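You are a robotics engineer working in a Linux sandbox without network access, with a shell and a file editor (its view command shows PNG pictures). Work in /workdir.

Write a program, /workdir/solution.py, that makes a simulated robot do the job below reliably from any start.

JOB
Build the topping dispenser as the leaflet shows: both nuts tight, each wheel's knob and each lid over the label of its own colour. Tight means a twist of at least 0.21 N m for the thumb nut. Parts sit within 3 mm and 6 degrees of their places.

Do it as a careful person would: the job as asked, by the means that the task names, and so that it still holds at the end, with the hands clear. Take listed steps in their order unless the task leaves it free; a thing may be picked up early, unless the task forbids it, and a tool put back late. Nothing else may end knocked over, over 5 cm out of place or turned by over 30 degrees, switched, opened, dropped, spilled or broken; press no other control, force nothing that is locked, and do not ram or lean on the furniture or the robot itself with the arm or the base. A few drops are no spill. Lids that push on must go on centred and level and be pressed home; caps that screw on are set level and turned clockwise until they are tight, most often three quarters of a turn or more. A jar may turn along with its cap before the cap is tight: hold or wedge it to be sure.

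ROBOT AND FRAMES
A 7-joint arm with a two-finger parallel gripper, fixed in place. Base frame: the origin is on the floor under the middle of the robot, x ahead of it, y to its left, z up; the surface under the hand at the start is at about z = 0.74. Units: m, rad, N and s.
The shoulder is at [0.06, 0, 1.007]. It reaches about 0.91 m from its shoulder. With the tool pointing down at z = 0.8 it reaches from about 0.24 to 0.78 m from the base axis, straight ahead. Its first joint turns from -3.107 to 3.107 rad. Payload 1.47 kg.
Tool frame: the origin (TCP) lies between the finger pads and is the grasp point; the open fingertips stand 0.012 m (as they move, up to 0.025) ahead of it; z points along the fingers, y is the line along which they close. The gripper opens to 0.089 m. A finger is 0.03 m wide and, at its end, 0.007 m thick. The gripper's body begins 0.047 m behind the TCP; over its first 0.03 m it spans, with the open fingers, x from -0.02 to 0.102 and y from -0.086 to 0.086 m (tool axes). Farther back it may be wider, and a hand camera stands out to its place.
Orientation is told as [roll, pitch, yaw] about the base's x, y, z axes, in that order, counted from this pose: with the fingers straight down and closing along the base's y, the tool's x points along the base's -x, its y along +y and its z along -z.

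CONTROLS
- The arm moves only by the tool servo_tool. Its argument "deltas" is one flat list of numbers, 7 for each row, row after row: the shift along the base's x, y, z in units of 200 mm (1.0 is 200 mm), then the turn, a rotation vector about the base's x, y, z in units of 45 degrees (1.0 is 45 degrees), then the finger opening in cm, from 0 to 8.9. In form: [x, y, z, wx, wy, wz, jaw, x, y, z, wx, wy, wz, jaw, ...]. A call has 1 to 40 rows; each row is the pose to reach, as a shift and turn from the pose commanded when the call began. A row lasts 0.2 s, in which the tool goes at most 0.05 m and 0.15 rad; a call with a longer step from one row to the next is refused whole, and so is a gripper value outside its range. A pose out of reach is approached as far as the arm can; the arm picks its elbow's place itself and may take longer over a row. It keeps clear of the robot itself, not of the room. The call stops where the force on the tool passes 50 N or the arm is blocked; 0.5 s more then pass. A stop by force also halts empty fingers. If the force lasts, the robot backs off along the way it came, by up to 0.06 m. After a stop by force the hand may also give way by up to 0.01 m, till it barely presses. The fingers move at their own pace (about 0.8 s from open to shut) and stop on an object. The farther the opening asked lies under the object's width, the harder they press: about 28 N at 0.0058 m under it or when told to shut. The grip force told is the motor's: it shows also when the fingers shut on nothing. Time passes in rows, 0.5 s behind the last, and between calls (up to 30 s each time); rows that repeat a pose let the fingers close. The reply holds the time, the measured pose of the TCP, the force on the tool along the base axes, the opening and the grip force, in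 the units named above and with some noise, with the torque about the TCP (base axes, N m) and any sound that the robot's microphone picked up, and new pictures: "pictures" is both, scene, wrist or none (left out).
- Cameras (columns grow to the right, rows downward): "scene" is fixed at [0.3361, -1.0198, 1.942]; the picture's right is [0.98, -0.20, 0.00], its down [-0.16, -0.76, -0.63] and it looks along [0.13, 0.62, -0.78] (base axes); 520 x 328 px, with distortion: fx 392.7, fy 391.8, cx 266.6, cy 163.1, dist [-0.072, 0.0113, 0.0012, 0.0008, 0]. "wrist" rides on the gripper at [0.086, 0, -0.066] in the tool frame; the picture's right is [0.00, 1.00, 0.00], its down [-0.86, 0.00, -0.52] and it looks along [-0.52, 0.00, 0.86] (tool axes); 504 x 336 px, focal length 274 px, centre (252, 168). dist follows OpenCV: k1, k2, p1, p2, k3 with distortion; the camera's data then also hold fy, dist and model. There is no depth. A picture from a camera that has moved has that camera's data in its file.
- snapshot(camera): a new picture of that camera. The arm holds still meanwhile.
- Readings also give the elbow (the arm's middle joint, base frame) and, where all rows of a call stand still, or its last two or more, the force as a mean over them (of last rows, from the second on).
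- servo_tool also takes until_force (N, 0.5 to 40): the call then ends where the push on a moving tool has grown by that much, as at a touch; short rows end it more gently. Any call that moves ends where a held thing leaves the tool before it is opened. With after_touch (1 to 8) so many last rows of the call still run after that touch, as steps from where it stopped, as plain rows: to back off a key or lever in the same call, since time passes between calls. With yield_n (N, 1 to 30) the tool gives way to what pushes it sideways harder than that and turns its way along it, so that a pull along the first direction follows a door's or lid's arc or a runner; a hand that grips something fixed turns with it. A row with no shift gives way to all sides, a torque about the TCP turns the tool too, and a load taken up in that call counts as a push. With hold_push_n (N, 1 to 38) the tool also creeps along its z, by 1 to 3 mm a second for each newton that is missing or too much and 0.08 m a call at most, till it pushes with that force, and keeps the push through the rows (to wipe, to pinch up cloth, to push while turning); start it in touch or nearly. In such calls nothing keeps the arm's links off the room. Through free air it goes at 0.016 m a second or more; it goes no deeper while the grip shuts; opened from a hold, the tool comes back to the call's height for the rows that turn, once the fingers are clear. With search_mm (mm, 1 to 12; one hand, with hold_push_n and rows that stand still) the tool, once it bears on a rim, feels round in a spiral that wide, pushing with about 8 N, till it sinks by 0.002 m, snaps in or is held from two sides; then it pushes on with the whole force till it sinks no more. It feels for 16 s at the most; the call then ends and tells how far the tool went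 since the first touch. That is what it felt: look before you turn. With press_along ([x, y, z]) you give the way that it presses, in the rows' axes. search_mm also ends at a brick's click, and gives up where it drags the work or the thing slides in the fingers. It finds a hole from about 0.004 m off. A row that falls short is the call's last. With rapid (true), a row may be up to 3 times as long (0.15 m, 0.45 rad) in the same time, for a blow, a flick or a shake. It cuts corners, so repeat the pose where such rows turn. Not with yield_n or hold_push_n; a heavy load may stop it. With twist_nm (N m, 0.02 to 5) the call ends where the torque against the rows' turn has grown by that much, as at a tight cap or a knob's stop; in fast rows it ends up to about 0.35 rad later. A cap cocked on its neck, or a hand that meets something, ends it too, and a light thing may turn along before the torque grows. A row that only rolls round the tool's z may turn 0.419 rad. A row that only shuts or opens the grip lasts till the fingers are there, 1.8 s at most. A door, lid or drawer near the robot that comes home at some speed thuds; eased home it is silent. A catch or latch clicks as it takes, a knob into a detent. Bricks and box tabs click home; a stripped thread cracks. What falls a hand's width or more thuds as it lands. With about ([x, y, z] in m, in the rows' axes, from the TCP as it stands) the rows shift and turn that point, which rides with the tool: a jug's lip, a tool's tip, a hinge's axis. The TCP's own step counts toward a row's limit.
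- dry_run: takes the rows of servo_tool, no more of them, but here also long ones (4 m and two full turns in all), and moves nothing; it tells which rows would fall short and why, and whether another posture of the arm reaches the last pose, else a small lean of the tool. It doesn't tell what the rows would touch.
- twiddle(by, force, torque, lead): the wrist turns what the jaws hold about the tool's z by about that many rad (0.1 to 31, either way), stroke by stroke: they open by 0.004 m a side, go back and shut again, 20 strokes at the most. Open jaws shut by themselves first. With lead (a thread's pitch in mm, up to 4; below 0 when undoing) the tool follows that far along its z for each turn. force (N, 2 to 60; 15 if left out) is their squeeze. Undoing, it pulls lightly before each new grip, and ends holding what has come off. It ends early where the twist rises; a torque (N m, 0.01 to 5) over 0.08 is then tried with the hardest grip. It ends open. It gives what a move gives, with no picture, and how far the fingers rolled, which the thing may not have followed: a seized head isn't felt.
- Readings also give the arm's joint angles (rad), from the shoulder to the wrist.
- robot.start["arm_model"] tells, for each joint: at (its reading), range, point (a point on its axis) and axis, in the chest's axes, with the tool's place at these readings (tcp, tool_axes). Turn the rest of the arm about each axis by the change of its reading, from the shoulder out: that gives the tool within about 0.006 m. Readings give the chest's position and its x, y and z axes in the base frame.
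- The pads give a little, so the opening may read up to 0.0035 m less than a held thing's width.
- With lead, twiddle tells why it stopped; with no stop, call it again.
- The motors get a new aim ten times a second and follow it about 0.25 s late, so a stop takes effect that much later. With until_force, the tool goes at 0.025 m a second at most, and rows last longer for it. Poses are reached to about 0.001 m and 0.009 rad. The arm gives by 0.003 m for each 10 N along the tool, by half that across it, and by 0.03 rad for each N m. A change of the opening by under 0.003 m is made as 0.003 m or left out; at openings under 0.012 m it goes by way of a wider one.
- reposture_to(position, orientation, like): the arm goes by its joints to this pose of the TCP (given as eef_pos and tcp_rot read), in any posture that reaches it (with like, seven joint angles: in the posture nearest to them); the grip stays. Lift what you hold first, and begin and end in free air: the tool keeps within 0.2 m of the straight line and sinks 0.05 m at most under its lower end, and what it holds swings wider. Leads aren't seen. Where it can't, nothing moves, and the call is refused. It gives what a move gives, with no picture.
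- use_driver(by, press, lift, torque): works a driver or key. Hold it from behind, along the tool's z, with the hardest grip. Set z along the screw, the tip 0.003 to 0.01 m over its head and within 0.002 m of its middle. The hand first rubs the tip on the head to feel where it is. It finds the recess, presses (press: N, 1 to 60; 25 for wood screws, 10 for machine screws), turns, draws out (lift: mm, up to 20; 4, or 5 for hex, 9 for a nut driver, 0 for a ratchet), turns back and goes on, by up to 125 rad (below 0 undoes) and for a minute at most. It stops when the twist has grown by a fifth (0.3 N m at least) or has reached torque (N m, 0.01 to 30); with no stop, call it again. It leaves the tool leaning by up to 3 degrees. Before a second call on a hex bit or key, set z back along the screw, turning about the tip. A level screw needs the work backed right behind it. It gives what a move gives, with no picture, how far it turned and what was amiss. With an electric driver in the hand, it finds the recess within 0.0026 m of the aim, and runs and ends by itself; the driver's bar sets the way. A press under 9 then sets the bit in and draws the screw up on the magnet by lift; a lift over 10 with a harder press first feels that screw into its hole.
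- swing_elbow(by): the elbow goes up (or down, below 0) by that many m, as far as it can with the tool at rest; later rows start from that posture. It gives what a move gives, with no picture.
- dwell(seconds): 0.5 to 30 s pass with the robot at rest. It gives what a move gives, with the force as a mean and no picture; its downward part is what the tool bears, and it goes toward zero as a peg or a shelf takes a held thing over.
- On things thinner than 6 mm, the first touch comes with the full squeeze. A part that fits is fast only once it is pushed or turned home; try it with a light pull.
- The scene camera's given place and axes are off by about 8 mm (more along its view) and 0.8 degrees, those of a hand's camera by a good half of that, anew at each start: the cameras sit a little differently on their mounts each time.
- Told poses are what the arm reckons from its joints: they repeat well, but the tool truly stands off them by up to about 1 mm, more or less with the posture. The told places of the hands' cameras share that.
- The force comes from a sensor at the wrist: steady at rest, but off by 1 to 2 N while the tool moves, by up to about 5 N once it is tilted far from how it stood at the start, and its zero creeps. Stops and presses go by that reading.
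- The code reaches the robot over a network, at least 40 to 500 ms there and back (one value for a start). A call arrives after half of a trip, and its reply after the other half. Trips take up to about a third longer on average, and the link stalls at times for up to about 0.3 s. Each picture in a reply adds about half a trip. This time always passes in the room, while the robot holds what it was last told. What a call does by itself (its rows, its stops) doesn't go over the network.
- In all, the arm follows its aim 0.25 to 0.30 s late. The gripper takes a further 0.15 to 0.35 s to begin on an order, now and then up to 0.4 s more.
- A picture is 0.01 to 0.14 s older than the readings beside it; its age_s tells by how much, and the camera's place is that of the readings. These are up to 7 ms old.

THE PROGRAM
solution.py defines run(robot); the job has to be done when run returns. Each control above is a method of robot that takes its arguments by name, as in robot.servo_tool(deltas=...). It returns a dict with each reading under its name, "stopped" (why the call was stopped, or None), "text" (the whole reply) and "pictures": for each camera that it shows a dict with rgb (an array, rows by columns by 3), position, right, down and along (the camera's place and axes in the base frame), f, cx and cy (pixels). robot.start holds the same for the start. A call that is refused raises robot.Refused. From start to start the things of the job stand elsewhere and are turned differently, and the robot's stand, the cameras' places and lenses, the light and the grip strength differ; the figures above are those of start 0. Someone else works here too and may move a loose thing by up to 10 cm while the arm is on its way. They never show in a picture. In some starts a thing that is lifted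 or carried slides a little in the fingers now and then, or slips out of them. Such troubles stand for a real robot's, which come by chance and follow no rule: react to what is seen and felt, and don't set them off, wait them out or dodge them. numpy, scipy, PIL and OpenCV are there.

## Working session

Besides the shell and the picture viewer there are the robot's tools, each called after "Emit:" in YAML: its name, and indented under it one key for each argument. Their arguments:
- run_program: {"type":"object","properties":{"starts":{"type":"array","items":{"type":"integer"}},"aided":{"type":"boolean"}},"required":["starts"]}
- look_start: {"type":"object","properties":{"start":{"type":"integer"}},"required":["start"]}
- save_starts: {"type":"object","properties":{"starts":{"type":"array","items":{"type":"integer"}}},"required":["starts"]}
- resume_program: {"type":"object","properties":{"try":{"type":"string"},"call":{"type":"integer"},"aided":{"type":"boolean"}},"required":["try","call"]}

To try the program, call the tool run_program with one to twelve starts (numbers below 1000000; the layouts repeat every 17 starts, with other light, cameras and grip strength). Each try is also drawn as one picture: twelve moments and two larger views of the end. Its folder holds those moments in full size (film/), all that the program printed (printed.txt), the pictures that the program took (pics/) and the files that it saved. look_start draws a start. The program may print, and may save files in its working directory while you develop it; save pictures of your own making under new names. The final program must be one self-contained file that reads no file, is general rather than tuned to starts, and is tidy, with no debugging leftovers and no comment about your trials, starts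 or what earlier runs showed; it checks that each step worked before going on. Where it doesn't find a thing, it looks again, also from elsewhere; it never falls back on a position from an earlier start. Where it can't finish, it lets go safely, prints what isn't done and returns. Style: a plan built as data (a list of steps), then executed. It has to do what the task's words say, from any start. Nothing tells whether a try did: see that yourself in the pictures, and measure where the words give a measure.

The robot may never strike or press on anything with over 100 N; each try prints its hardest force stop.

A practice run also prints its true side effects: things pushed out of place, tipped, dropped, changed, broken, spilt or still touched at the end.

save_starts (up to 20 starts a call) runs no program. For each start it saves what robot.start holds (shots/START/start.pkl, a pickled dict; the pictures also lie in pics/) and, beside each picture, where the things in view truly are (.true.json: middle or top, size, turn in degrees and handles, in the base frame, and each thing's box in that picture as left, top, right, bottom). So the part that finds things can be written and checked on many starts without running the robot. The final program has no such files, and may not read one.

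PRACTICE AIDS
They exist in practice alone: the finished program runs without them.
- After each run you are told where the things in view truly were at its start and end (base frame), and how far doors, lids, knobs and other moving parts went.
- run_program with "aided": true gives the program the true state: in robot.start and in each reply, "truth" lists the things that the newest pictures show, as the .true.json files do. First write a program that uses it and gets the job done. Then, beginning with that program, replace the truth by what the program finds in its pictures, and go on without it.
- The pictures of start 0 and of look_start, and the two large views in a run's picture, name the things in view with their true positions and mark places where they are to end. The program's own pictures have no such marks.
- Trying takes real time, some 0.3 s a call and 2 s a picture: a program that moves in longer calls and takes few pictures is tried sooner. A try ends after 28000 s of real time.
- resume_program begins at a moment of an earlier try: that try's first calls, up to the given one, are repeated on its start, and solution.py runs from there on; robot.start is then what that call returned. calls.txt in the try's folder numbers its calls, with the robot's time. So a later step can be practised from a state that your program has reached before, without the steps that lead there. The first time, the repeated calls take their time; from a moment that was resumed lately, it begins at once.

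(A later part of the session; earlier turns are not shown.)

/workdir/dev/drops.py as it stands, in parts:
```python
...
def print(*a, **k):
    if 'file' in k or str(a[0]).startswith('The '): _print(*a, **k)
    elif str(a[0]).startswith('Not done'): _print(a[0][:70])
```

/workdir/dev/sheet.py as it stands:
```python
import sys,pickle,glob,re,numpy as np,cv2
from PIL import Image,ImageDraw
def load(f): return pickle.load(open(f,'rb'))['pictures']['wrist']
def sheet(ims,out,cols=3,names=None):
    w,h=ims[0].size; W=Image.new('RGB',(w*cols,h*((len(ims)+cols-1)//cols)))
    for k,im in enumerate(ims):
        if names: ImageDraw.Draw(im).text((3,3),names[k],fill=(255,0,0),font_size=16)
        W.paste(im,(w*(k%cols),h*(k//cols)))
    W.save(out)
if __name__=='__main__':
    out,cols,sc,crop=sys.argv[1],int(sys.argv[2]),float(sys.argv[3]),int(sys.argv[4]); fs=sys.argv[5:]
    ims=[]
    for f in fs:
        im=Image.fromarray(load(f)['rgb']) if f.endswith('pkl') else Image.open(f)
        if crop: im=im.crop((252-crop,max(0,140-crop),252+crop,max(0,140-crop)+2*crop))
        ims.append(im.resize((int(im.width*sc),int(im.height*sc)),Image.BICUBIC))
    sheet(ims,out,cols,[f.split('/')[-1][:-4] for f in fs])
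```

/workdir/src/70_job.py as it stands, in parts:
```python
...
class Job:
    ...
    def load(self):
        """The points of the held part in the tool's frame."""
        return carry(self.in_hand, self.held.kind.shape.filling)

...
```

View /workdir/v/a313.png

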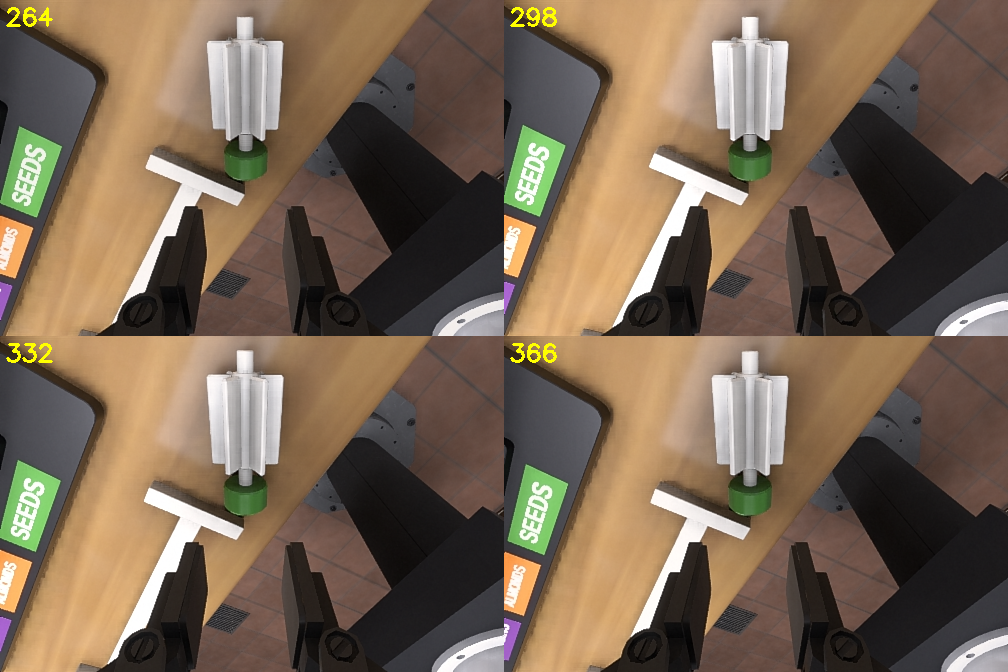

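```bash
cd /workdir && sed -n '272,400p' src/50_scene.py; sed -n '1,150p' src/60_planner.py
```

```text
            thing.pose = change @ thing.pose

    def follow_dispenser(self, views):
        """Corrects the place of the stand and of all that is mounted on it. Returns how well they fit the views."""
        pairs, pivot = list(itertools.product(views, self.built())), views[0].tool[:3, 3]
        step, share = fit_edges([(view, thing.kind.shape, self.in_front_of(thing)) for view, thing in pairs],
                                lambda x: [inverse(view.pose) @ nudged(thing.pose, x, pivot) for view, thing in pairs],
                                spread(1, 0, 0, 0.1))
        if share < POOR_FIT:
            raise Trouble("the stand is not where it was")
        self.move_dispenser(nudged(frame(), step, pivot))
        return share

    def review(self, views):
        """Finds the stand again if it has been moved, and forgets the loose things that are no longer in their places."""
        if self.gone(self.stand, views):
            chart = self.chart_of(views, self.stand.middle, 0.35)
            for stand in self.sightings(chart, STAND, self.things, FAIR_FIT)[:1]:
                self.move_dispenser(stand.pose @ inverse(self.stand.pose))
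        self.things = self.without(*(thing for thing in self.loose() if self.gone(thing, views)))


# ---------------------------------------------------------------- choosing grasps and ways

ELBOW_ROOM = 0.05


@dataclass(frozen=True)
class Seat:
    """Where a part belongs, in mm in the stand's frame."""
    kind: Kind
    x: int
    z: float
    y: float = MIDLINE

    def __str__(self):
        side = "" if self.kind.count == 1 else "left " if self.x < 0 else "right " if self.x > 0 else "middle "
        return f"the {side}{self.kind.name}"

    def pose(self, stand):
        return stand.pose @ flat(self.x * MM, self.y * MM, self.z * MM)

    def releases(self, stand):
        """The poses in which the part may be let go."""
        yaws = 2 * np.pi * steps(self.kind.symmetry)
        return self.pose(stand) @ np.array([flat(z=self.kind.drop * MM, yaw=yaw) for yaw in yaws])

    def holds(self, thing, stand):
        """Whether the thing sits here, as far as the camera can tell."""
        place = self.pose(stand)
        offset = thing.middle - carry(place, self.kind.shape.middle)
        yaw = wrap(heading((inverse(place) @ thing.pose)[:, 0]) * self.kind.symmetry) / self.kind.symmetry
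        level = abs(offset[2]) < 3.3 * MM if self.kind is WHEEL else abs(offset[2]) < 2.4 * MM and tilt(thing.pose) < 4 * DEG
        return level and length(offset[:2]) < 3.3 * MM and (self.kind is NUT or abs(yaw) < 4 * DEG)

    def takes(self, thing):
        return thing.kind is self.kind and thing.station in (None, self.x)


@dataclass
class Shift:
    """Brings a thing to one of the places, with the tool starting at this pose: held in the grasp, or else dragged."""
    thing: Thing
    places: list
    tool: np.ndarray
    grasp: Grasp = None


def cheapest(costs, count):
    return [i for i in np.argsort(costs)[:count] if np.isfinite(costs[i])]


class Planner:
    """Finds grasps, parking places and routes that keep the hand and the arm clear of things."""

    def __init__(self, arm, scene, seats):
        self.arm, self.scene, self.seats = arm, scene, seats
        self.whim, self.chance = 0.0, np.random.default_rng(0)

    def clearance(self, centres, radii, things, reach):
        """For each row of spheres, their least gap to the table and to the things within reach."""
        gaps = centres[..., 2] - self.scene.table
        for thing in things:
            low, high = thing.points.min(0), thing.points.max(0)
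            close = np.maximum(low - centres, centres - high).max(-1) < radii + reach
            gaps[close] = np.minimum(gaps[close], thing.distance(centres[close]))
        return (gaps - radii).min(1)

    def forearm_room(self, wrists, elbows, things):
        centres = wrists[:, None] + np.linspace(0, 0.7, 6)[:, None] * (elbows - wrists)[:, None]
        return self.clearance(centres, 0.075, things, ELBOW_ROOM)

    def elbow_room(self, tools, things):
        """For each pose of the tool, the least gap round the forearm, with the elbow up."""
        posture = self.arm.links(tools)
        return self.forearm_room(posture.wrist, posture.elbow, things)

    def room(self, tools, opening, things, load=()):
        """For each pose of the tool, the least gap round the hand, the forearm and the load's points."""
        spheres = np.vstack([hand_spheres(opening), *(np.r_[point, 0] for point in load)])
        centres = spheres[:, :3] @ tools[:, :3, :3].transpose(0, 2, 1) + tools[:, None, :3, 3]
        return np.minimum(self.clearance(centres, spheres[:, 3], things, 0.03), self.elbow_room(tools, things))

    def strain(self, tools, width, things):
        """How awkward it is to come to each of these poses from above and grip; infinite where it cannot be done.

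        After a failure the whim adds some chance, so that another way gets tried.
        """
        posture, raised = self.arm.links(tools), self.arm.links(frame(0.2 * UP) @ tools)
        stretch, lean = posture.stretch, np.arccos(np.clip(-tools[:, 2, 2], -1, 1))
        spin = np.maximum(np.abs(posture.spin), np.abs(raised.spin))
        fine = ((stretch < Arm.STRETCH) & (stretch > np.minimum(0.16 + 0.4 * lean, 0.34) - 0.1 * self.whim)
                & (posture.bend > 0.15) & (lean < Arm.LEAN) & (spin < Arm.SPIN))
        room = np.where(fine, 1.0, 0.0)
        for back, up in ((0, 0), (0.02, 0), (0.045, 0), (HOVER, 0), (HOVER, 0.06), (HOVER, 0.12)):
            way = frame(up * UP) @ backed_off(tools[room > 1.5 * MM], back)
            room[room > 1.5 * MM] = np.minimum(room[room > 1.5 * MM], self.room(way, width + PLAY, things))
        strain = (np.maximum(1 - room / (7 * MM), 0) + 20 * np.maximum(stretch - 0.62, 0) + 3 * np.maximum(0.3 - stretch, 0)
                  + 0.03 * spin + np.maximum(spin - 2.6, 0) + np.maximum(np.abs(posture.spin - raised.spin) - 1, 0)
                  + np.maximum(1 - self.elbow_room(tools, things) / ELBOW_ROOM, 0)
                  + lean + 3 * posture.askew ** 2 + self.whim * self.chance.random(len(tools)))
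        return np.where(room > 1.5 * MM, strain, np.inf)

    def costs(self, kind, pose, things, onward=0.0):
        """The cost of each of a kind's grasps for a part at this pose, with the cost of what is to follow."""
        widths, tools = np.array([grasp.width for grasp in kind.grasps]), pose @ np.array([grasp.tool for grasp in kind.grasps])
        costs = np.array([grasp.cost for grasp in kind.grasps]) + onward
        for width in set(widths):
            chosen = (widths == width) & np.isfinite(costs)
            costs[chosen] += self.strain(tools[chosen], width, things)
        return costs

    def before(self, seat):
        """The dispenser as it will be when the seat's turn comes."""
        stand = self.scene.stand
        return [stand, *(Thing(each.kind, each.pose(stand)) for each in self.seats[:self.seats.index(seat)])]

    def seats_for(self, thing):
        return [seat for seat in self.seats if seat.takes(thing) and seat not in self.scene.filled]

    def seating_costs(self, seat):
        """The cost of ending in the seat with each grasp."""
        turned, things = seat.releases(self.scene.stand), self.before(seat)
        return np.array([self.strain(turned @ grasp.tool, grasp.width, things).min() if grasp.upright else np.inf
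                         for grasp in seat.kind.grasps])

    @staticmethod
    def leans(kind, lying):
        """How far the hand leans in each grasp of a part that lies so; infinite where it would meet the table."""
        def lean(grasp):
            tool, spheres = lying @ grasp.tool, hand_spheres(grasp.width + PLAY)
            clear = (carry(tool, spheres[:, :3])[:, 2] - spheres[:, 3]).min() > 1.5 * MM
            return np.pi - tilt(tool) if clear and np.pi - tilt(tool) < Arm.LEAN else np.inf

        return np.array([lean(grasp) for grasp in kind.grasps])

    def best_grasp(self, thing, onward=0.0):
        """The cost of the best grasp for the thing where it lies, and that grasp."""
        costs = self.costs(thing.kind, thing.pose, self.scene.without(thing), onward)
        return costs.min(), thing.kind.grasps[costs.argmin()]

    # ---- getting at parts that cannot be taken as they lie

    def gets_cut_off(self, thing):
        """Whether the dispenser will keep the hand from the thing when its turn comes."""
        things = self.scene.without(*self.scene.loose()) + self.before(self.seats_for(thing)[-1])
        return not np.isfinite(self.costs(thing.kind, thing.pose, things)).any()

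    def parking_places(self, thing, lying, others, lean):
        """Poses for the thing, lying so on bare table; first the roomiest, and the handiest for a hand that leans so far."""
        chart = self.scene.chart
        edge = ndimage.distance_transform_edt(self.scene.bare) * Chart.CELL
```

```bash
cd /workdir && cat src/20_shape.py src/25_parts.py src/27_kinds.py
```

```text
# ---------------------------------------------------------------- shapes

class Shape:
    """A model given in mm: edges to look for, solids that hide things, boxes to keep clear of, and tones."""

    def __init__(self, margin=0.5):
        self.lines, self.rods, self.solids, self.boxes, self.tones = [], [], [], [], {}
        self.margin, self.spots = margin * MM, None

    def bulk(self, w, d, low, high, x=0.0, y=0.0):
        self.boxes.append(np.array([[x, y, (low + high) / 2], [w / 2, d / 2, (high - low) / 2]]) * MM)
        return self

    @cached_property
    def filling(self):
        """A grid of points through the boxes, corners included."""
        return np.vstack([centre + list(itertools.product(*(np.linspace(-h, h, 3 + int(h / 0.013)) for h in half)))
                          for centre, half in self.boxes])

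    @cached_property
    def middle(self):
        return (self.filling.min(0) + self.filling.max(0)) / 2

    def tone(self, name, xs, ys, z):
        self.tones.setdefault(name, []).extend(np.array([x, y, z]) * MM for x in xs for y in ys)
        return self

    def line(self, a, b, weight=1.0):
        self.lines.append((np.array(a, float) * MM, np.array(b, float) * MM, weight))
        return self

    def rectangle(self, w, d, z, x=0.0, y=0.0, corner=1.0, weight=1.0):
        for side in (-1, 1):
            self.line((x - w / 2 + corner, y + side * d / 2, z), (x + w / 2 - corner, y + side * d / 2, z), weight)
            self.line((x + side * w / 2, y - d / 2 + corner, z), (x + side * w / 2, y + d / 2 - corner, z), weight)
        return self

    def uprights(self, w, d, low, high, weight=1.0):
        for i, j in itertools.product((-0.5, 0.5), repeat=2):
            self.line((i * w, j * d, low + 1), (i * w, j * d, high - 1), weight)
        return self

    @staticmethod
    def spokes(axis, angles):
        u = np.roll(np.abs(axis), 1)
        return np.outer(np.cos(angles), u) + np.outer(np.sin(angles), np.cross(axis, u))

    def circle(self, centre, radius, axis=UP, weight=1.0):
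        count = int(np.clip(3 * radius, 12, 30))
        angles = np.arange(count) * 2 * np.pi / count
        for out, along in zip(self.spokes(axis, angles), self.spokes(axis, angles + np.pi / 2)):
            point = np.array(centre) + radius * out
            self.line(point - along, point + along, weight)
        return self

    def block(self, w, d, low, high, x=0.0, y=0.0, rotation=np.eye(3), about=(0, 0, 0)):
        normals = np.vstack([np.eye(3), -np.eye(3)] + [np.eye(3)] * 2) @ rotation.T
        centre = about + rotation @ (np.array([x, y, (low + high) / 2]) - about)
        halves = np.tile([w / 2, d / 2, (high - low) / 2], 4)
        self.solids.append(np.c_[normals, (normals @ centre + halves) * MM])
        return self

    def walls(self, w, d, thick, low, high):
        for side in (-0.5, 0.5):
            self.block(w, thick, low, high, y=side * (d - thick)).block(thick, d, low, high, x=side * (w - thick))
        return self

    def rod(self, a, b, radius, weight=1.0):
        a, b = np.array(a, float) * MM, np.array(b, float) * MM
        axis = unit(b - a)
        sides = self.spokes(axis, np.arange(10) * np.pi / 5)
        self.solids.append(np.c_[np.vstack([sides, axis, -axis]),
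                                 np.r_[sides @ a + 0.95 * radius * MM, axis @ b, -axis @ a]])
        if weight:
            self.rods.append((a, b, radius * MM, weight))
        return self

    def edge_spots(self, eye, spacing=3 * MM):
        """Points on the edges with their tangents and weights, outlines of rods included."""
        def dotted(lines):
            rows = [np.zeros((0, 7))]
            for a, b, weight in lines:
                count = int(np.clip(round(length(b - a) / spacing), 1, 40))
                parts = (np.arange(count)[:, None] + 0.5) / count
                rows.append(np.c_[a + parts * (b - a), np.tile(np.r_[unit(b - a), weight], (count, 1))])
            return np.vstack(rows)

        if self.spots is None:
            self.spots = dotted(self.lines)
        outlines = []
        for a, b, radius, weight in self.rods:
            axis = unit(b - a)
            toward = eye - a - axis * ((eye - a) @ axis)
            ratio = radius / max(length(toward), 1e-6)
            for side in (-1, 1) if ratio < 0.7 else ():
                out = radius * (ratio * unit(toward) + side * np.sqrt(1 - ratio ** 2) * np.cross(axis, unit(toward)))
                outlines.append((a + out + axis * MM, b + out - axis * MM, weight))
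        spots = np.vstack([self.spots, dotted(outlines)])
        return spots[:, :3], spots[:, 3:6], spots[:, 6]

    def hides(self, eye, points, margin=-0.3 * MM):
        """Which of the points cannot be seen from the eye, with the solids grown by the margin."""
        if not self.solids or not len(points):
            return np.zeros(len(points), bool)
        planes = np.array(self.solids, np.float32)
        normals, limits = planes[..., :3], planes[..., 3] + np.float32(margin)
        outside = np.tensordot(points.astype(np.float32), normals, (1, 2)) - limits
        rate = (normals @ eye.astype(np.float32) - limits) - outside
        with np.errstate(divide="ignore", invalid="ignore"):
            cut = -outside / rate
        enter = np.where(rate < 0, cut, 0).max(-1)
        leave = np.where(rate > 0, cut, 1).min(-1)
        return (np.maximum(enter, 0) < np.minimum(leave, 1)).any(-1)


# ---------------------------------------------------------------- the parts
# A part's frame has its origin in the middle of its foot. Once the part is mounted, its x runs along
# the stand and its -y points to the front, where the labels are.

STATIONS = (-80, 0, 80)
POSTS = (-148, 148)
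MIDLINE, BASE_HEIGHT = 8, 14


def stand_shape():
    shape = Shape().rectangle(336, 124, 14, corner=9).block(336, 124, 0, 14).bulk(336, 124, 0, 14)
    shape.rectangle(244, 60, 17, y=MIDLINE, weight=0.1).tone("grey", (-160, -125, 125, 160), (-45, 50), 14)
    for x in STATIONS:
        shape.rectangle(68, 24, 14.2, x=x, y=-44).tone(x, (x - 31, x - 10, x + 10, x + 31), (-53, -35), 14.2)
    for x in POSTS:
        shape.rod((x, MIDLINE, 17), (x, MIDLINE, 100), 10).circle((x, MIDLINE, 100), 10, weight=0.5)
        shape.rod((x, MIDLINE, 100), (x, MIDLINE, 121), 4, weight=0.5)
        shape.bulk(20, 20, 14, 100, x, MIDLINE).bulk(8, 8, 100, 122, x, MIDLINE)
    return shape


def tray_shape():
    shape = Shape().walls(242, 58, 2, 0, 16).block(242, 58, 0, 3).bulk(242, 58, 0, 16)
    shape.tone("grey", range(-100, 101, 40), (-15, 15), 2)
    shape.rectangle(242, 58, 16, corner=4).rectangle(239, 54.3, 16, corner=3, weight=0.5)
    return shape.rectangle(242, 58, 0, corner=4, weight=0.5).rectangle(237, 52, 3.5, corner=3, weight=0.5)


def grate_shape():
    shape = Shape().block(235, 51, 0, 18).bulk(235, 51, 0, 18)
    for x, half in itertools.product((np.arange(20) - 9.5) * 11.05, (-1.5, 1.5)):
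        shape.line((x + half, -8, 18), (x + half, 8, 18), 0.4)
    for x in (-117.5, -114.5, 114.5, 117.5):
        shape.line((x, -20, 18), (x, 20, 18))
    shape.rectangle(235, 51, 18, corner=3).rectangle(229, 45, 18, weight=0.5)
    return shape.rectangle(235, 51, 0, corner=3, weight=0.3)


def bridge_shape():
    shape = Shape().rectangle(326, 58, 8).rectangle(326, 58, 0, weight=0.5)
    for side, (w, d, x, y) in itertools.product((-1, 1), ((200, 10.5, 0, 23.75), (43, 58, 40, 0), (64, 58, 131, 0))):
        shape.block(w, d, 0, 8, side * x, side * y).bulk(w, d, 0, 8, side * x, side * y)
    for x in STATIONS:
        shape.rectangle(37, 37, 8, x=x).rectangle(37, 37, 0, x=x, weight=0.5)
    for x in POSTS:
        shape.circle((x, 0, 8), 4.7)
    return shape


def nut_shape():
    shape = Shape().rod((0, 0, 5.3), (0, 0, 15.6), 14.8).bulk(29, 13, 5, 16).bulk(13, 29, 5, 16).bulk(13, 13, 0, 5)
    shape.rod((0, 0, 0), (0, 0, 5), 8, weight=0.5).circle((0, 0, 0), 8, weight=0.5).circle((0, 0, 0), 4, weight=0.5)
    shape.tone("grey", (-7, 7), (-7, 7), 10)
    return shape.circle((0, 0, 15.6), 14.6).circle((0, 0, 5.3), 14.7).circle((0, 0, 16), 4, weight=0.5)


def chute_shape():
    shape = Shape().walls(52, 58, 3, 22, 60).block(52, 58, 22, 25).block(34, 34, 8, 22).block(30, 30, 0, 8)
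    shape.bulk(52, 58, 22, 60).bulk(32, 32, 0, 22).rectangle(30, 30, 0, weight=0.6).uprights(34.5, 34.5, 8, 22, 0.6)
    shape.tone("grey", (-20, 20), (-22, 0, 22), 23.5)
    for side in (-1, 1):
        shape.line((side * 26, -28, 60), (side * 26, 28, 60)).line((side * 23, -25, 60), (side * 23, 25, 60))
        shape.line((-3.5, side * 29, 41.6), (3.5, side * 29, 41.6), 0.5)
        for half in (-1, 1):
            shape.line((half * 9, side * 29, 60), (half * 25, side * 29, 60))
            shape.line((half * 9, side * 26, 60), (half * 22, side * 26, 60))
            shape.line((half * 4.5, side * 29, 42.5), (half * 4.5, side * 29, 52), 0.5)
    return shape.rectangle(52, 58, 22).uprights(52, 58, 22, 60).rectangle(30, 30, 25.05, weight=0.6)


def wheel_shape():
    shape = Shape().bulk(26, 16, 4, 30, y=-35).bulk(38, 48, 0, 34, y=9).bulk(8, 86, 13, 21)
    shape.rod((0, -42, 17), (0, -27, 17), 13).circle((0, -41.5, 17), 13, LEFT).circle((0, -27, 17), 13, LEFT)
    shape.circle((0, -43, 17), 11.5, LEFT, weight=0.45)
    shape.rod((0, -27, 17), (0, -14.6, 17), 4).rod((0, 32.7, 17), (0, 43, 17), 4).circle((0, 43, 17), 3.7, LEFT)
    shape.rod((0, -14.6, 17), (0, 32.7, 17), 6.5, weight=0)
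    for angle in np.arange(6) * 60 * DEG:
        out, hub = np.array([np.cos(angle), 0, np.sin(angle)]), 17 * UP
        shape.line(hub + 19 * out - 13.6 * LEFT, hub + 19 * out + 31.7 * LEFT, 0.6)
        shape.block(18, 47.3, 16.5, 17.5, x=9, y=9, rotation=turn(angle * LEFT), about=hub)
        for y in (-14.6, 32.7):
            shape.line(hub + 8 * out + y * LEFT, hub + 18 * out + y * LEFT)
    return shape.tone("colour", (-5, 0, 5), (-37, -32), 30)


def hopper_shape():
    shape = Shape().walls(59, 65, 2.5, 0, 12).walls(59, 65, 6.2, 9, 11).bulk(59, 65, 0, 98)
    shape.rectangle(59, 65, 98, corner=4).rectangle(54, 60, 98, corner=2, weight=0.6).uprights(58, 64, 14, 96, 0.5)
    for name, z in (("dark", 6), ("clear", 92)):
        shape.tone(name, (-29, 29), (-20, 0, 20), z).tone(name, (-18, 0, 18), (-32, 32), z)
    return shape.rectangle(59, 65, 0, corner=4).rectangle(59, 65, 12, corner=4).rectangle(46.5, 52.5, 11, corner=2)


def lid_shape():
    shape = Shape().block(59, 65, 7, 10).rod((0, 0, 11), (0, 0, 25), 10).bulk(58, 64, 0, 11).bulk(17, 17, 11, 25)
    shape.rectangle(58.6, 64.6, 10, corner=3).rectangle(59, 65, 7.3, corner=3)
    shape.rectangle(53, 59, 0, corner=3, weight=0.6).rectangle(48, 54, 0, corner=2, weight=0.6)
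    shape.circle((0, 0, 25), 9.2, weight=0.6).circle((0, 0, 11.1), 10, weight=0.6)
    return shape.tone("colour", (-21, 0, 21), (-24, 24), 11).tone("colour", (-21, 21), (0,), 11)


def leaflet_shape():
    """The leaflet's frame lies in its sheet, with the origin on the lower edge."""
    shape = Shape().block(422, 300, -2, 0, y=150).bulk(440, 310, -120, 5, y=150).line((-211, 0, 0), (211, 0, 0))
    for x in (-211, 211):
        shape.line((x, 0, 0), (x, 150, 0), 0.4)
    for name, side, foot in (("paper", 200, 8), ("beside", 226, -14)):
        shape.tone(name, range(-200, 201, 40), (foot,), 0).tone(name, (-side, side), (40, 70, 100, 130), 0)
    return shape


def fingertip(opening):
    """How far the fingertips stand ahead of the TCP; they swing on links as they close."""
    return (np.sqrt(55 ** 2 - (opening / MM / 2 - 9) ** 2) - 30) * MM


def finger_shape(opening):
    shape, half, tip = Shape(margin=1.5), opening / MM / 2, fingertip(opening) / MM
    for side in (-1, 1):
        shape.block(30, 7, tip - 25, tip, y=side * (half + 3.5)).block(30, 13, tip - 50, tip - 22, y=side * (half + 6.5))
        shape.block(32, 36, -70, tip - 46, y=side * (half + 14))
    return shape


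@lru_cache
def hand_spheres(opening):
    """Spheres that wrap the fingers, the gripper and the camera: rows of x, y, z and radius in the tool's frame."""
    half, tip = opening / MM / 2, fingertip(opening) / MM
    spheres = [(0, 0, -z, r) for z, r in ((100, 45), (135, 48), (175, 62), (225, 56), (270, 58))]
    spheres += [(88, 0, -72, 27), (62, 0, -102, 21), (42, 0, -68, 21)]
    for side in (-1, 1):
        spheres += [(0, side * (half / 2 + 22), -88, 25), (0, side * 22, -67, 22), (0, side * (half / 2 + 44), -66, 21)]
        for back, r, count in ((3.5, 3.5, 4), (11, 4, 4), (19, 4.5, 4), (27, 6, 3), (36, 8, 3), (47, 13, 2), (60, 21, 1)):
            spheres += [(x, side * (half + r), tip - back, r) for x in np.linspace(-1, 1, count) * max(15 - r, 0)]
    return np.array(spheres) * MM


@dataclass(eq=False)
class Grasp:
    """The tool's pose in a part's frame. Parts are mounted with upright grasps; leaning ones reach farther."""
    tool: np.ndarray
    width: float
    upright: bool
    cost: float


ALONG_Y, ALONG_X, ALL_ROUND = (0, 180), (90, 270), range(0, 360, 15)
LEANS = (15, 28, 40, 50, 58, -15, -28)


def grasps(width, point, headings, leans=(0, *LEANS), toward_camera=0, cost=0.0):
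    """Grasps whose fingers reach down to the point. At heading 0 they close along y, with the camera toward -x."""
    found = []
    for angle, lean in itertools.product(np.multiply(headings, DEG), np.multiply(leans, DEG)):
        upright = turn(angle * UP) @ FINGERS_DOWN
        rotation = upright @ turn(lean * LEFT)
        touch = np.array([-11 * MM * np.clip(lean / (45 * DEG), -1, 1), 0, fingertip(width * MM)])
        dip = (15 * MM - abs(touch[0])) * abs(np.sin(lean))
        position = (point + toward_camera * upright[:, 0]) * MM + dip * UP - rotation @ touch
        found.append(Grasp(frame(position, rotation), width * MM, lean == 0, cost))
    return found


def off_centre(width, z, offsets, leans=(0, *LEANS)):
    """Grasps across a long part, so far to either side of its middle."""
    return [grasp for offset in offsets for side in (-1, 1)
            for grasp in grasps(width, (side * offset, 0, z), ALONG_Y, leans, cost=0.6 + offset / 50)]


def overturned(upright, height):
    """The same grasps for a part of this height that lies upside down."""
    flip = frame(height * MM * UP, turn(np.pi * AHEAD))
    return [Grasp(flip @ grasp.tool, grasp.width, False, 0.8) for grasp in upright]


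def rescues(width, point, headings, reaches=((0, 4),), leans=range(-170, 181, 10)):
    """Grasps from all round the point, for a part that has fallen over; it lies so far aside and behind the fingertips."""
    found = []
    for angle, lean, (aside, behind) in itertools.product(headings, leans, reaches):
        rotation = turn(angle * DEG * UP) @ FINGERS_DOWN @ turn(lean * DEG * LEFT)
        touch = aside * MM, 0, fingertip(width * MM) - behind * MM
        found.append(Grasp(frame(np.multiply(point, MM) - rotation @ touch, rotation), width * MM, False,
                           0.8 + 0.02 * (abs(aside) - behind)))
    return found


def attitudes(tilts, headings=(0,)):
    """Upright, and tipped by each of the tilts toward each of the headings."""
    return [np.eye(3)] + [turn(by * DEG * AHEAD) @ turn(angle * DEG * UP) for by in tilts for angle in headings]


def stages(tilts_and_heights, headings=(0, 90)):
    return [(attitude, height * MM) for by, height in tilts_and_heights for attitude in attitudes((by,), headings)[1:]]


ASKEW = attitudes((6, 13, 22), (0, 60, 90, 120)) + attitudes((34, 48), (0, 25, 155))[1:]
ANY_WAY = attitudes((18, 35, 50, 64, 78, 90, 106, 125, 145, 163), range(0, 180, 30)) + attitudes((180,))[1:]


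@dataclass(eq=False)
class Kind:
    """A sort of thing.

    entry: how far it slides into its seat; drop: how far above the seat it is let go (mm); push: how hard it is
    pressed home (N); laid: how it lies at first; fallen: how it may lie after a fall; stages: in which attitudes
    and how high it may be let go on the way to standing upright again.
    """
    name: str
    shape: Shape
    count: int = 1
    symmetry: int = 1
    grasps: list = ()
    entry: float = 0
    push: float = 0
    drop: float = 0
    laid: tuple = (frame(),)
    fallen: list = ()
    stages: list = ()

    @property
    def long(self):
        return self.shape.filling[:, 0].max() > 0.1

    def lying(self, attitude, height=0.0):
        """The pose in this attitude with the middle over the origin and the lowest point at the height."""
        middle = attitude @ self.shape.middle
        return frame((*-middle[:2], height - (self.shape.filling @ attitude[2]).min()), attitude)


STAND = Kind("stand", stand_shape())
LEAFLET = Kind("leaflet", leaflet_shape(), laid=(frame(5 * MM * UP, turn(60 * DEG * AHEAD)),))
HAND = Kind("hand", Shape().bulk(140, 170, -250, 25, x=35))
TRAY = Kind("crumb tray", tray_shape(), 1, 2, entry=6, push=8, fallen=ASKEW, grasps=[
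    *grasps(58, (0, 0, 7.5), ALONG_Y, (0,)), *grasps(58, (0, 0, 4.5), ALONG_Y, LEANS),
    *off_centre(58, 7.5, (25, 60, 100), (0,)), *off_centre(58, 4.5, (25, 60, 100), LEANS)])
GRATE = Kind("grate", grate_shape(), 1, 2, entry=4, push=6, drop=9, fallen=ASKEW, grasps=[
    *grasps(51, (0, 0, 6), ALONG_Y, (0,)), *grasps(51, (0, 0, 3), ALONG_Y, LEANS),
    *grasps(51, (0, 0, 11), ALONG_Y, (0,), cost=1), *off_centre(51, 6, (40, 75), (0,)), *off_centre(51, 3, (40, 100))])
BRIDGE = Kind("bridge plate", bridge_shape(), 1, 2, entry=22, push=8, laid=(flat(z=12 * MM), frame()), fallen=ASKEW, grasps=[
    *grasps(58, (0, 0, -6), ALONG_Y, (0,)), *grasps(58, (0, 0, -1), ALONG_Y, (0,), cost=0.4),
    *grasps(58, (0, 0, 2), ALONG_Y, cost=0.6), *off_centre(58, 2, (35, 70), (0,)),
    *grasps(43, (-40, 0, 2), ALONG_X, (0,), cost=1), *grasps(43, (40, 0, 2), ALONG_X, (0,), cost=1)])
NUT = Kind("thumb nut", nut_shape(), 2, 24, entry=8, push=6, drop=6.3, fallen=attitudes((20, 35, 60, 90, 120, 150, 180)),
           stages=stages(((5, 6), (20, 8), (90, 2), (90, 6), (85, 10)), (0,)), grasps=[
    *grasps(30, (0, 0, 3), ALL_ROUND), *grasps(30, (0, 0, 8), ALL_ROUND, (0, 15, 28, 40), cost=1),
    *overturned(grasps(30, (0, 0, 4), ALL_ROUND), 16),
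    *rescues(30, (0, 0, 10), ALL_ROUND, ((0, 3),), (-90, -60, -45, -30, 30, 45, 60, 90))])
CHUTE = Kind("chute", chute_shape(), 3, 2, entry=22, push=12, fallen=ANY_WAY, stages=stages(((90, 0),)), grasps=[
    *grasps(52, (0, 0, 36), ALONG_X), *grasps(52, (0, 0, 46), ALONG_X, (0,), cost=0.4),
    *grasps(58, (0, 0, 34), ALONG_Y), *grasps(58, (0, 0, 46), ALONG_Y, (0,), cost=0.5),
    *rescues(52, (0, 0, 39), ALONG_X), *rescues(58, (0, 0, 39), ALONG_Y)])
WHEEL = Kind("paddle wheel", wheel_shape(), 3, 1, entry=31, fallen=attitudes((-90, -60, -35, -15, 15, 35, 60, 90)), grasps=[
    *grasps(26, (0, -39, 3.5), ALONG_X, (0,)), *grasps(26, (0, -39, 9), ALONG_X, (0,), cost=0.8),
    *grasps(26, (0, -36, 4), ALONG_X, LEANS),
    *grasps(38, (0, 14, 6), ALONG_X, cost=0.8), *grasps(38, (0, 27, 8), ALONG_X, LEANS, cost=1.2),
    *rescues(26, (0, -35, 17), ALONG_X, ((0, 7),), range(-80, 81, 20))])
HOPPER = Kind("hopper", hopper_shape(), 3, 2, entry=9, push=20, fallen=ANY_WAY, stages=stages(((90, 0),)), grasps=[
    *grasps(65, (0, 0, 70), ALONG_Y), *grasps(65, (0, 0, 66), ALONG_Y, (50, 58), -15, 0.4),
    *grasps(59, (0, 0, 76), ALONG_X, cost=0.2), *grasps(59, (0, 0, 66), ALONG_X, (50, 58), -15, 0.4),
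    *rescues(65, (0, 0, 49), ALONG_Y, ((0, 2),)), *rescues(59, (0, 0, 49), ALONG_X, ((0, 2),)),
    *rescues(65, (0, 0, 70), ALONG_Y, ((0, -4),), range(-100, 101, 10)),
    *rescues(59, (0, 0, 70), ALONG_X, ((0, -4),), range(-100, 101, 10))])
LID = Kind("lid", lid_shape(), 3, 2, entry=7, push=20, fallen=ANY_WAY,
           stages=stages(((25, 3), (45, 3), (60, 3), (45, 15), (60, 15), (60, 28), (140, 2))), grasps=[
    *grasps(20, (0, 0, 12.5), ALL_ROUND),
    *rescues(65, (0, 0, 9), ALONG_Y, ((0, 3), (-8, 3))), *rescues(59, (0, 0, 9), ALONG_X, ((0, 3), (-8, 3)))])
PARTS = (BRIDGE, GRATE, TRAY, HOPPER, CHUTE, LID, WHEEL, NUT)
```

```bash
cd /workdir && cat src/35_chart.py; cat dev/lib.py dev/trace.py dev/resume.py dev/build.sh; python - <<'E'
import json,glob
seen=set()
for f in sorted(glob.glob('shots/*/pics/*scene.true.json')+glob.glob('shots/*/*scene.true.json')):
    t=json.load(open(f))
    L=t if isinstance(t,list) else t.get('things',t)
    print(f,[ (x.get('name'),x.get('middle') or x.get('top'),x.get('size'),x.get('turn')) for x in L if 'rest' in str(x.get('name')) or 'bridge' in str(x.get('name'))])
E
```

```text
# ---------------------------------------------------------------- searching pictures for shapes

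class Chart:
    """A patch of the table from above. Edges of several views agree on the level where they truly lie.

    Edges in the known things are left out.
    """
    CELL = 2.5 * MM
    WAYS = 8

    def __init__(self, views, low, high, table, known=()):
        self.views, self.low, self.table, self.known = views, np.array(low[:2]), table, known
        self.size = np.ceil((np.array(high[:2]) - self.low) / self.CELL).astype(int)
        self.layers = {}

    def places(self, cells):
        return self.low + np.asarray(cells) * self.CELL

    def cells(self, points):
        return np.clip(np.round((points[..., :2] - self.low) / self.CELL), 0, self.size - 1).astype(np.int32)

    def hull(self, points):
        blank = np.zeros(self.size[::-1], np.uint8)
        return cv2.fillConvexPoly(blank, cv2.convexHull(self.cells(points)), 1) > 0

    def warp(self, view, picture, height):
        corners = np.float32([(0, 0), (1, 0), (0, 1)])
        origin, right, down = carry(inverse(view.pose), np.c_[self.places(corners), [self.table + height] * 3])
        lens = np.array([[view.f, 0, view.centre[0]], [0, view.f, view.centre[1]], [0, 0, 1]])
        return cv2.warpPerspective(picture, lens @ np.c_[right - origin, down - origin, origin], tuple(self.size),
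                                   flags=cv2.INTER_LINEAR | cv2.WARP_INVERSE_MAP)

    def bare(self, wood):
        """A map of the cells where some view shows the table's own colour."""
        bare = np.zeros(self.size[::-1], bool)
        for view in self.views:
            ratio = np.log((cv2.blur(view.rgb, (3, 3)) + 5.0) / (wood + 5))
            alike = (np.ptp(ratio, axis=2) < 0.25) & (np.abs(ratio.mean(2)) < 0.35)
            bare |= self.warp(view, alike * view.trust, 0) > 0.3
        return ndimage.binary_closing(bare)

    def layer(self, height):
        """For each direction, a map of how well the views bear out an edge at this height."""
        if height not in self.layers:
            total = np.zeros((self.WAYS, *self.size[::-1]), np.float32)
            weight = np.full(self.size[::-1], 0.2, np.float32)
            for view in self.views:
                trust = self.warp(view, view.trust, height)
                x, y, w, h = cv2.boundingRect(np.uint8(trust > 0))
                if w and view.pose[2, 3] > self.table + height + 0.03:
                    total[:, y:y + h, x:x + w] += self.ridges(view, height, (x, y), (w, h)) * trust[y:y + h, x:x + w]
                    weight += trust
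            for thing in self.known:
                if thing.points[:, 2].min() - 3 * MM < self.table + height < thing.points[:, 2].max() + 3 * MM:
                    rows, columns = np.nonzero(ndimage.binary_dilation(self.hull(thing.points), iterations=2))
                    points = np.c_[self.places(np.c_[columns, rows]), np.full(len(rows), self.table + height)]
                    total[:, rows, columns] *= thing.distance(points) > 3 * MM
            self.layers[height] = total / weight
        return self.layers[height]

    def ridges(self, view, height, corner, size):
        pixels, tangents, clear = view.edges
        ends = [view.on_level(pixels + k * tangents, self.table + height)[:, :2] for k in (-0.3, 0.3)]
        ways = heading((ends[1] - ends[0]).T) / np.pi * self.WAYS
        marks = np.zeros((self.WAYS, *size[::-1]), np.float32)
        for end, rounded in itertools.product(ends, (np.floor(ways), np.ceil(ways))):
            cells = np.round((end - self.low) / self.CELL).astype(int) - corner
            keep = ((cells >= 0) & (cells < size)).all(1)
            worth = clear * np.minimum(2 - 2 * np.abs(ways - rounded), 1)
            np.maximum.at(marks, (rounded[keep].astype(int) % self.WAYS, cells[keep, 1], cells[keep, 0]), worth[keep])
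        lines = [np.minimum(2 * cv2.GaussianBlur(mark, (0, 0), 0.9), 1) for mark in marks]
        return np.array([line - cv2.blur(line, (11, 11)) for line in lines])

    def matches(self, shape, lying, symmetry, count, rises=(0,)):
        """The best poses for the shape with their scores: lying as given or higher by a rise, at any place and turn."""
        eye = carry(inverse(lying), 3 * UP)
        points, tangents, weights = shape.edge_spots(eye)
        seen = ~shape.hides(eye, points, 0.1 * MM) | ~shape.hides(eye, points + 0.6 * MM * unit(eye), 0.1 * MM)
        points, tangents = carry(lying, points), tangents @ lying[:3, :3].T
        chosen = np.flatnonzero(seen & (np.abs(tangents[:, 2]) < 0.75) & (weights >= 0.5))
        chosen = chosen[np.linspace(0, len(chosen) - 1, min(len(chosen), 70)).astype(int)]
        points, ways, weights = points[chosen], heading(tangents[chosen].T), weights[chosen] / weights[chosen].sum()
        radius = np.linalg.norm(points[:, :2], axis=1).max()
        pad, found = int(radius / self.CELL) + 2, []
        yaws = np.linspace(0, 2 * np.pi / symmetry, int(np.ceil(np.pi * radius / self.CELL / symmetry)), endpoint=False)
        for rise in rises:
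            heights = np.round((points[:, 2] + rise) / (2 * MM) + 0.01).astype(int).tolist()
            layers = {h: np.pad(self.layer(h * 2 * MM), ((0, 0), (pad, pad), (pad, pad))) for h in set(heights)}
            (wide, high), (best, best_yaw) = self.size.tolist(), np.zeros((2, *self.size[::-1]), np.float32)
            for yaw in yaws:
                score = np.zeros_like(best)
                cells = np.round(carry(flat(yaw=yaw), points)[:, :2] / self.CELL).astype(int) + pad
                turned = np.round((ways + yaw) / np.pi * self.WAYS).astype(int) % self.WAYS
                for (x, y), way, h, weight in zip(cells.tolist(), turned.tolist(), heights, weights.tolist()):
                    cv2.scaleAdd(layers[h][way, y:y + high, x:x + wide], weight, score, score)
                best_yaw[score > best] = yaw
                best = np.maximum(best, score)
            rows, columns = np.nonzero((best == cv2.dilate(best, np.ones((7, 7)))) & (best > 0.05))
            order = np.argsort(-best[rows, columns])[:count]
            found += [(best[y, x], flat(*self.places((x, y)), self.table + rise, best_yaw[y, x]) @ lying)
                      for y, x in zip(rows[order], columns[order])]
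        return found


import sys,glob,pickle,time,json,re
sys.path.insert(0,'/workdir/dev')
for _f in sorted(glob.glob('/workdir/src/*.py')): exec(compile(open(_f).read(),_f,'exec'))
from PIL import Image
from sheet import sheet
from truth import truth
np.set_printoptions(precision=3,suppress=True,linewidth=200)
def draw(v,items,sc=3,crop=True,others=()):
    im=cv2.resize(v.rgb,None,fx=sc,fy=sc,interpolation=cv2.INTER_CUBIC); pts=[]
    for shape,pose in items:
        t=Trace(v,shape,inverse(v.pose)@pose,others,2)
        if not len(t.pixels): continue
        off,cl=t.nearest_edges(1.2)
        for p,o,c in zip(t.pixels,off,cl):
            q=((p+.5)*sc-.5); cv2.circle(im,tuple((q*16).astype(int)),18,(0,255,0) if abs(o)<.8 and c>.3 else (255,0,0),-1,cv2.LINE_AA,4)
        pts.append(t.pixels)
    im=Image.fromarray(im)
    if crop and pts:
        P=np.vstack(pts); c=(P.min(0)+P.max(0))/2*sc; h=max(np.ptp(P,axis=0))*sc*.62
        im=im.crop((c[0]-h,c[1]-h,c[0]+h,c[1]+h))
    return im.resize((400,400),Image.BICUBIC) if crop else im
def show(p): return f'({p[0,3]*1000:.1f},{p[1,3]*1000:.1f},{p[2,3]*1000:.1f}) yaw {heading(p[:,0])/DEG:.1f} tilt {np.arccos(np.clip(abs(p[2,2]),0,1))/DEG:.1f}'
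def load_log(d):
    L=pickle.load(open(f'/workdir/runs/{d}/log.pkl','rb'))
    for l in L:
        for p in l.get('reply',{}).get('pictures',{}).values(): p['rgb']=cv2.imdecode(p['rgb'],1)
    return L
def log_views(d):
    L=load_log(d); s=L[0]['reply']
    tool=frame(s['eef_pos'],Rotation.from_euler('xyz',s['tcp_rot']).as_matrix()@FINGERS_DOWN)
    eye=Eye(inverse(tool)@camera_pose(s['pictures']['wrist'])); op=s['opening']; V=[]
    for l in L[1:]:
        if 'reply' not in l: continue
        op=l['reply'].get('opening',op)
        if 'wrist' in l['reply']['pictures']:
            v=View(l['reply']['pictures']['wrist'],eye,op); v.n=l['n']; v.truth=l['reply'].get('truth'); V.append(v)
    return L,eye,V
def plot(scene,size=480,extra=()):
    c=scene.chart; im=np.dstack([scene.bare*60+170]*3).astype(np.uint8); im=cv2.resize(im,None,fx=2,fy=2)
    for t in list(scene.things)+list(extra):
        col={None:(0,0,0),-80:(150,0,220),0:(255,120,0),80:(0,160,0)}[t.station]
        if t.kind is HOPPER: col=(0,100,255)
        for ce,h in t.kind.shape.boxes:
            P=carry(t.pose,ce+h*np.array(list(itertools.product((-1,1),repeat=3))))
            if t.kind is LEAFLET: P=P[1::2]
            cv2.polylines(im,[cv2.convexHull(((P[:,:2]-c.low)/c.CELL*2).astype(np.int32))],True,col,2)
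    im=np.ascontiguousarray(im.transpose(1,0,2)[::-1,::-1]); k=size/max(im.shape); im=cv2.resize(im,None,fx=k,fy=k,interpolation=cv2.INTER_AREA)
    out=Image.new('RGB',(size,size)); out.paste(Image.fromarray(im)); return out
def against_truth(scene,TT):
    out=[]
    for t in TT:
        k=[k for k in PARTS+(STAND,) if t['name'].endswith(k.name)]
        if not k: continue
        k=k[0]; c=[x for x in scene.things if x.kind is k]
        if not c: out.append('NO '+t['name']); continue
        x=min(c,key=lambda x:length(x.middle-t['centre'])); e=length(x.middle-t['centre'])*1000; a=wrap((heading(x.pose[:,0])-t['yaw']*DEG)*k.symmetry)/k.symmetry/DEG
        col={None:'',-80:'purple',0:'orange',80:'green'}[x.station]
        if e>2.2 or (abs(a)>2 and k is not NUT) or not t['name'].startswith(col): out.append(f"{t['name']} {e:.1f}mm {a:.0f}deg {col}")
    return out


# ---- dev tracing
import functools
NOTE = open('note.txt', 'w')
def note(*a):
    print(f'[{REC.n}]', *a, file=NOTE, flush=True)
def delta(a, b):
    d = inverse(a) @ b
    return f'{np.round(d[:3,3]*1000,1)} {np.round(turn_vector(d)/DEG,1)}'
def hook(cls, name, after=None, before=None):
    if not hasattr(cls, name): return
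    f = getattr(cls, name)
    @functools.wraps(f)
    def g(self, *a, **k):
        st = before(self, *a, **k) if before else None
        r = f(self, *a, **k)
        if after: after(self, r, st, *a, **k)
        return r
    setattr(cls, name, g)
    for i, p in enumerate(PLAN):
        if p[1] is f: PLAN[i] = (p[0], g, *p[2:])
def extra(reply):
    skip = ('time_s', 'eef_pos', 'tcp_rot', 'joint angles', 'elbow', 'chest', 'gripper_force', 'joints allow', 'torque', 'opening')
    return ' | '.join(l for l in reply['text'].split('\n') if not l.startswith(skip))
KINDS = {k.name: k for k in PARTS + (STAND, LEAFLET)}
SHAPES = {id(k.shape): n for n, k in KINDS.items()}
_init = Trouble.__init__
def _t(self, *a): _init(self, *a); note('TROUBLE', *a)
Trouble.__init__ = _t
hook(View, '__init__', lambda s, r, st, *a: setattr(s, 'n', REC.n))
def rec_fit(view, things, tag): LOG.append(dict(name='fit', n=view.n, dt=0, tag=tag, error=view.eye.error, items=[(t.kind.name, p) for t, p in things]))
def _fit(s, r, st, thing, views, *a, **k):
    if len(views) <= 2 and len(a) < 2:
        note('  fit', thing.kind.name, delta(thing.pose, r[0]), round(r[1], 2), '| in stand', show(inverse(s.stand.pose) @ r[0]) if s.stand else '')
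        rec_fit(views[-1], [(thing, r[0])], 'fit')
hook(Scene, 'fit', _fit)
hook(Scene, 'calibrate', lambda s, r, st, v, *a: note('cal', round(r, 2), delta(frame(), v[0].eye.error), show(s.stand.pose)))
hook(Scene, 'take_stock', lambda s, r, st, *v: note('stock missing', [k.name for k in s.missing()], 'leaflet' * any(t.kind is LEAFLET for t in s.things)))
hook(Job, 'check_grip', lambda s, r, st, v: (note('  grip', s.held.kind.name, delta(frame(), s.in_hand @ inverse(st)), bool(r)), rec_fit(v, [(s.held, s.held.pose)], 'grip')), lambda s, v: s.in_hand)
hook(Scene, 'follow_dispenser', lambda s, r, st, v: (note('  disp', delta(st, s.stand.pose), round(r, 2)), rec_fit(v[0], [(t, t.pose) for t in s.built()], 'disp')), lambda s, v: s.stand.pose)
hook(Job, 'pick', lambda s, r, st, t, g: note('  picked', s.arm.opening, s.arm.reply['joint angles']), lambda s, t, g: note(' pick', t.kind.name, show(t.pose), 'cost', round(g.cost, 2), 'w', g.width, 'polar', s.arm.polar(t.pose @ g.tool)))
hook(Job, 'rearrange', None, lambda s, sh: note(' PARK' if sh.grasp else ' PUSH', sh.thing.kind.name, show(sh.thing.pose), 'to', show(sh.places[0])))
def save_state(s):
    sc = s.scene
    LOG.append(dict(name='state', n=REC.n, dt=0, mount=s.arm.eye.mount, error=s.arm.eye.error, things=[(t.kind.name, t.pose, t.station, t.mounted) for t in sc.things],
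                    attrs={k: getattr(sc, k) for k in ('table', 'grey', 'wood', 'labels')}, bare=np.packbits(sc.bare), area=np.packbits(sc.area), chart=(sc.chart.low, sc.chart.size), jaw=s.arm.jaw))
    save_log()
for _n in ('mount', 'screw_on'): hook(Job, _n, None, lambda s, seat: (note('MOUNT', seat.kind.name, seat.x, 't', s.arm.reply['time_s']), save_state(s)))
hook(Arm, 'feel_to', lambda s, r, st, g, f, *a, **k: note('  feel short', round(r * 1000, 1), delta(g, s.pose), extra(s.reply)))
hook(Arm, 'press', lambda s, r, st, *a, **k: note('  push', a[:1], k, delta(st, s.pose), extra(s.reply)), lambda s, *a, **k: s.pose)
KNOWN = {'time_s', 'eef_pos', 'tcp_rot', 'contact_force', 'torque', 'opening', 'gripper_force', 'joint angles', 'elbow', 'chest position', 'chest axes', 'stopped', 'text', 'pictures', 'truth', 'mean force', "joints allow a turn about the tool's z of", 'arm_model', 'stops so far'}
hook(Arm, 'note', lambda s, r, st, reply: (LOG[-1]['name'] == 'twiddle' or any(k not in KNOWN and not k.startswith('stopped in') for k in reply)) and note('  !!', LOG[-1]['name'], reply['time_s'], reply['eef_pos'], extra(reply)))
hook(Job, 'insert', lambda s, r, st, seat: note('  INSERTED', seat.kind.name, round(r * 1000, 1)))
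hook(Job, 'recover', None, lambda s: (note(' RECOVER', s.held and s.held.kind.name, show(s.arm.pose), s.arm.opening), save_log()))
hook(Job, 'search', None, lambda s, p: (note(' SEARCH', p), s.scene.chart and save_state(s)))
hook(Scene, 'review', lambda s, r, st, v: note('  review gone', [(t.kind.name, show(t.pose)) for t in st if t not in s.things], 'new', [(t.kind.name, show(t.pose)) for t in s.things if t not in st], 'missing', [k.name for k in s.missing()]), lambda s, v: list(s.things))
def say(G): return ' | '.join(f'{m:.2f} {np.round(t.middle*1000)} t{tilt(t.pose)/DEG:.0f}' for m, t in G)
hook(Scene, 'weigh', lambda s, r, st, g, v: g and note('  weigh', g[0].kind.name, len(g), say(r[:2])))
hook(Job, 'examine', lambda s, r, st, *a: r and note('  FOUND', s.scene.things[-1].kind.name, s.scene.things[-1].station, say([(0, s.scene.things[-1])])))
hook(Job, 'straighten_up', None, lambda s, *a: note('  straighten', s.arm.reply['joint angles']))
hook(Job, 'confirm', lambda s, r, st, seat, t: note('  CONFIRMED', seat.kind.name, delta(seat.pose(s.scene.stand), t.pose)))
hook(Job, 'inspect', lambda s, r, st: note('INSPECTED t', s.arm.reply['time_s']), lambda s: save_state(s))
hook(Job, 'felt', lambda s, r, st, t: note('felt', delta(t.pose, r)))
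hook(Job, 'put_down', lambda s, r, st, p: note('  lowered', show(st.pose)), lambda s, p: s.held)


# ---- dev: resume with the logged state. RESUME = (run, call, seats to do)
def resumed(robot):
    global REC
    d, n, _ = RESUME; L = pickle.load(open(f'/workdir/runs/{d}/log.pkl', 'rb')); now = robot.start
    REC = Rec(robot); REC.start = L[0]['reply']; REC.n = n; LOG[0] = L[0]
    job = Job(REC, BASE_SEATS + UPPER_SEATS); sc = job.scene; st = [l for l in L if l['name'] == 'state' and l['n'] <= n][-1]
    job.arm.note(now); job.arm.aim = job.arm.pose; job.arm.eye.error = st['error']; job.arm.jaw = now['opening']
    sc.things = [Thing(KINDS[a], b, c, e) for a, b, c, e in st['things']]; sc.stand = sc.things[0]
    for k, v in st['attrs'].items(): setattr(sc, k, v)
    low, size = st['chart']; sc.chart = Chart([], low, low + 1, sc.table); sc.chart.size = size
    sc.bare, sc.area = (np.unpackbits(st[k])[:size.prod()].reshape(size[::-1]) > 0 for k in ('bare', 'area'))
    for s in job.planner.seats:
        for t in sc.built():
            if t.kind is s.kind and length(t.pose[:3, 3] - s.pose(sc.stand)[:3, 3]) < .02: sc.filled[s] = t
    return job
def run(robot):
    job = resumed(robot)
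    try:
        if 'trial' in globals(): trial(job)
        for step in [p for p in PLAN if len(p) > 2 and p[2] not in job.scene.filled][:RESUME[2]]: print(step[0], carry_out(job, *step))
    except Exception: print(traceback.format_exc()[-600:])
    finally: save_log()
#!/bin/bash
# build.sh            -> final solution.py ; build.sh a.py b.py -> with dev files appended
cd /workdir; cat src/*.py "$@" > solution.py; python -m py_compile solution.py && rm -rf __pycache__ && wc -l solution.py
shots/0/pics/000_scene.true.json [('bridge plate', None, [0.326, 0.058, 0.008], None)]
shots/1/pics/000_scene.true.json [('bridge plate', None, [0.326, 0.058, 0.008], None)]
shots/10/pics/000_scene.true.json [('bridge plate', None, [0.326, 0.058, 0.008], None)]
shots/11/pics/000_scene.true.json [('bridge plate', None, [0.326, 0.058, 0.008], None)]
shots/12/pics/000_scene.true.json [('bridge plate', None, [0.326, 0.058, 0.008], None)]
shots/13/pics/000_scene.true.json [('bridge plate', None, [0.326, 0.058, 0.008], None)]
shots/14/pics/000_scene.true.json [('bridge plate', None, [0.326, 0.058, 0.008], None)]
shots/15/pics/000_scene.true.json [('bridge plate', None, [0.326, 0.058, 0.008], None)]
shots/16/pics/000_scene.true.json [('bridge plate', None, [0.326, 0.058, 0.008], None)]
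shots/2/pics/000_scene.true.json [('bridge plate', None, [0.326, 0.058, 0.008], None)]
shots/3/pics/000_scene.true.json [('bridge plate', None, [0.326, 0.058, 0.008], None)]
shots/4/pics/000_scene.true.json [('bridge plate', None, [0.326, 0.058, 0.008], None)]
shots/5/pics/000_scene.true.json [('bridge plate', None, [0.326, 0.058, 0.008], None)]
shots/6/pics/000_scene.true.json [('bridge plate', None, [0.326, 0.058, 0.008], None)]
shots/7/pics/000_scene.true.json [('bridge plate', None, [0.326, 0.058, 0.008], None)]
shots/8/pics/000_scene.true.json [('bridge plate', None, [0.326, 0.058, 0.008], None)]
shots/9/pics/000_scene.true.json [('bridge plate', None, [0.326, 0.058, 0.008], None)]
```

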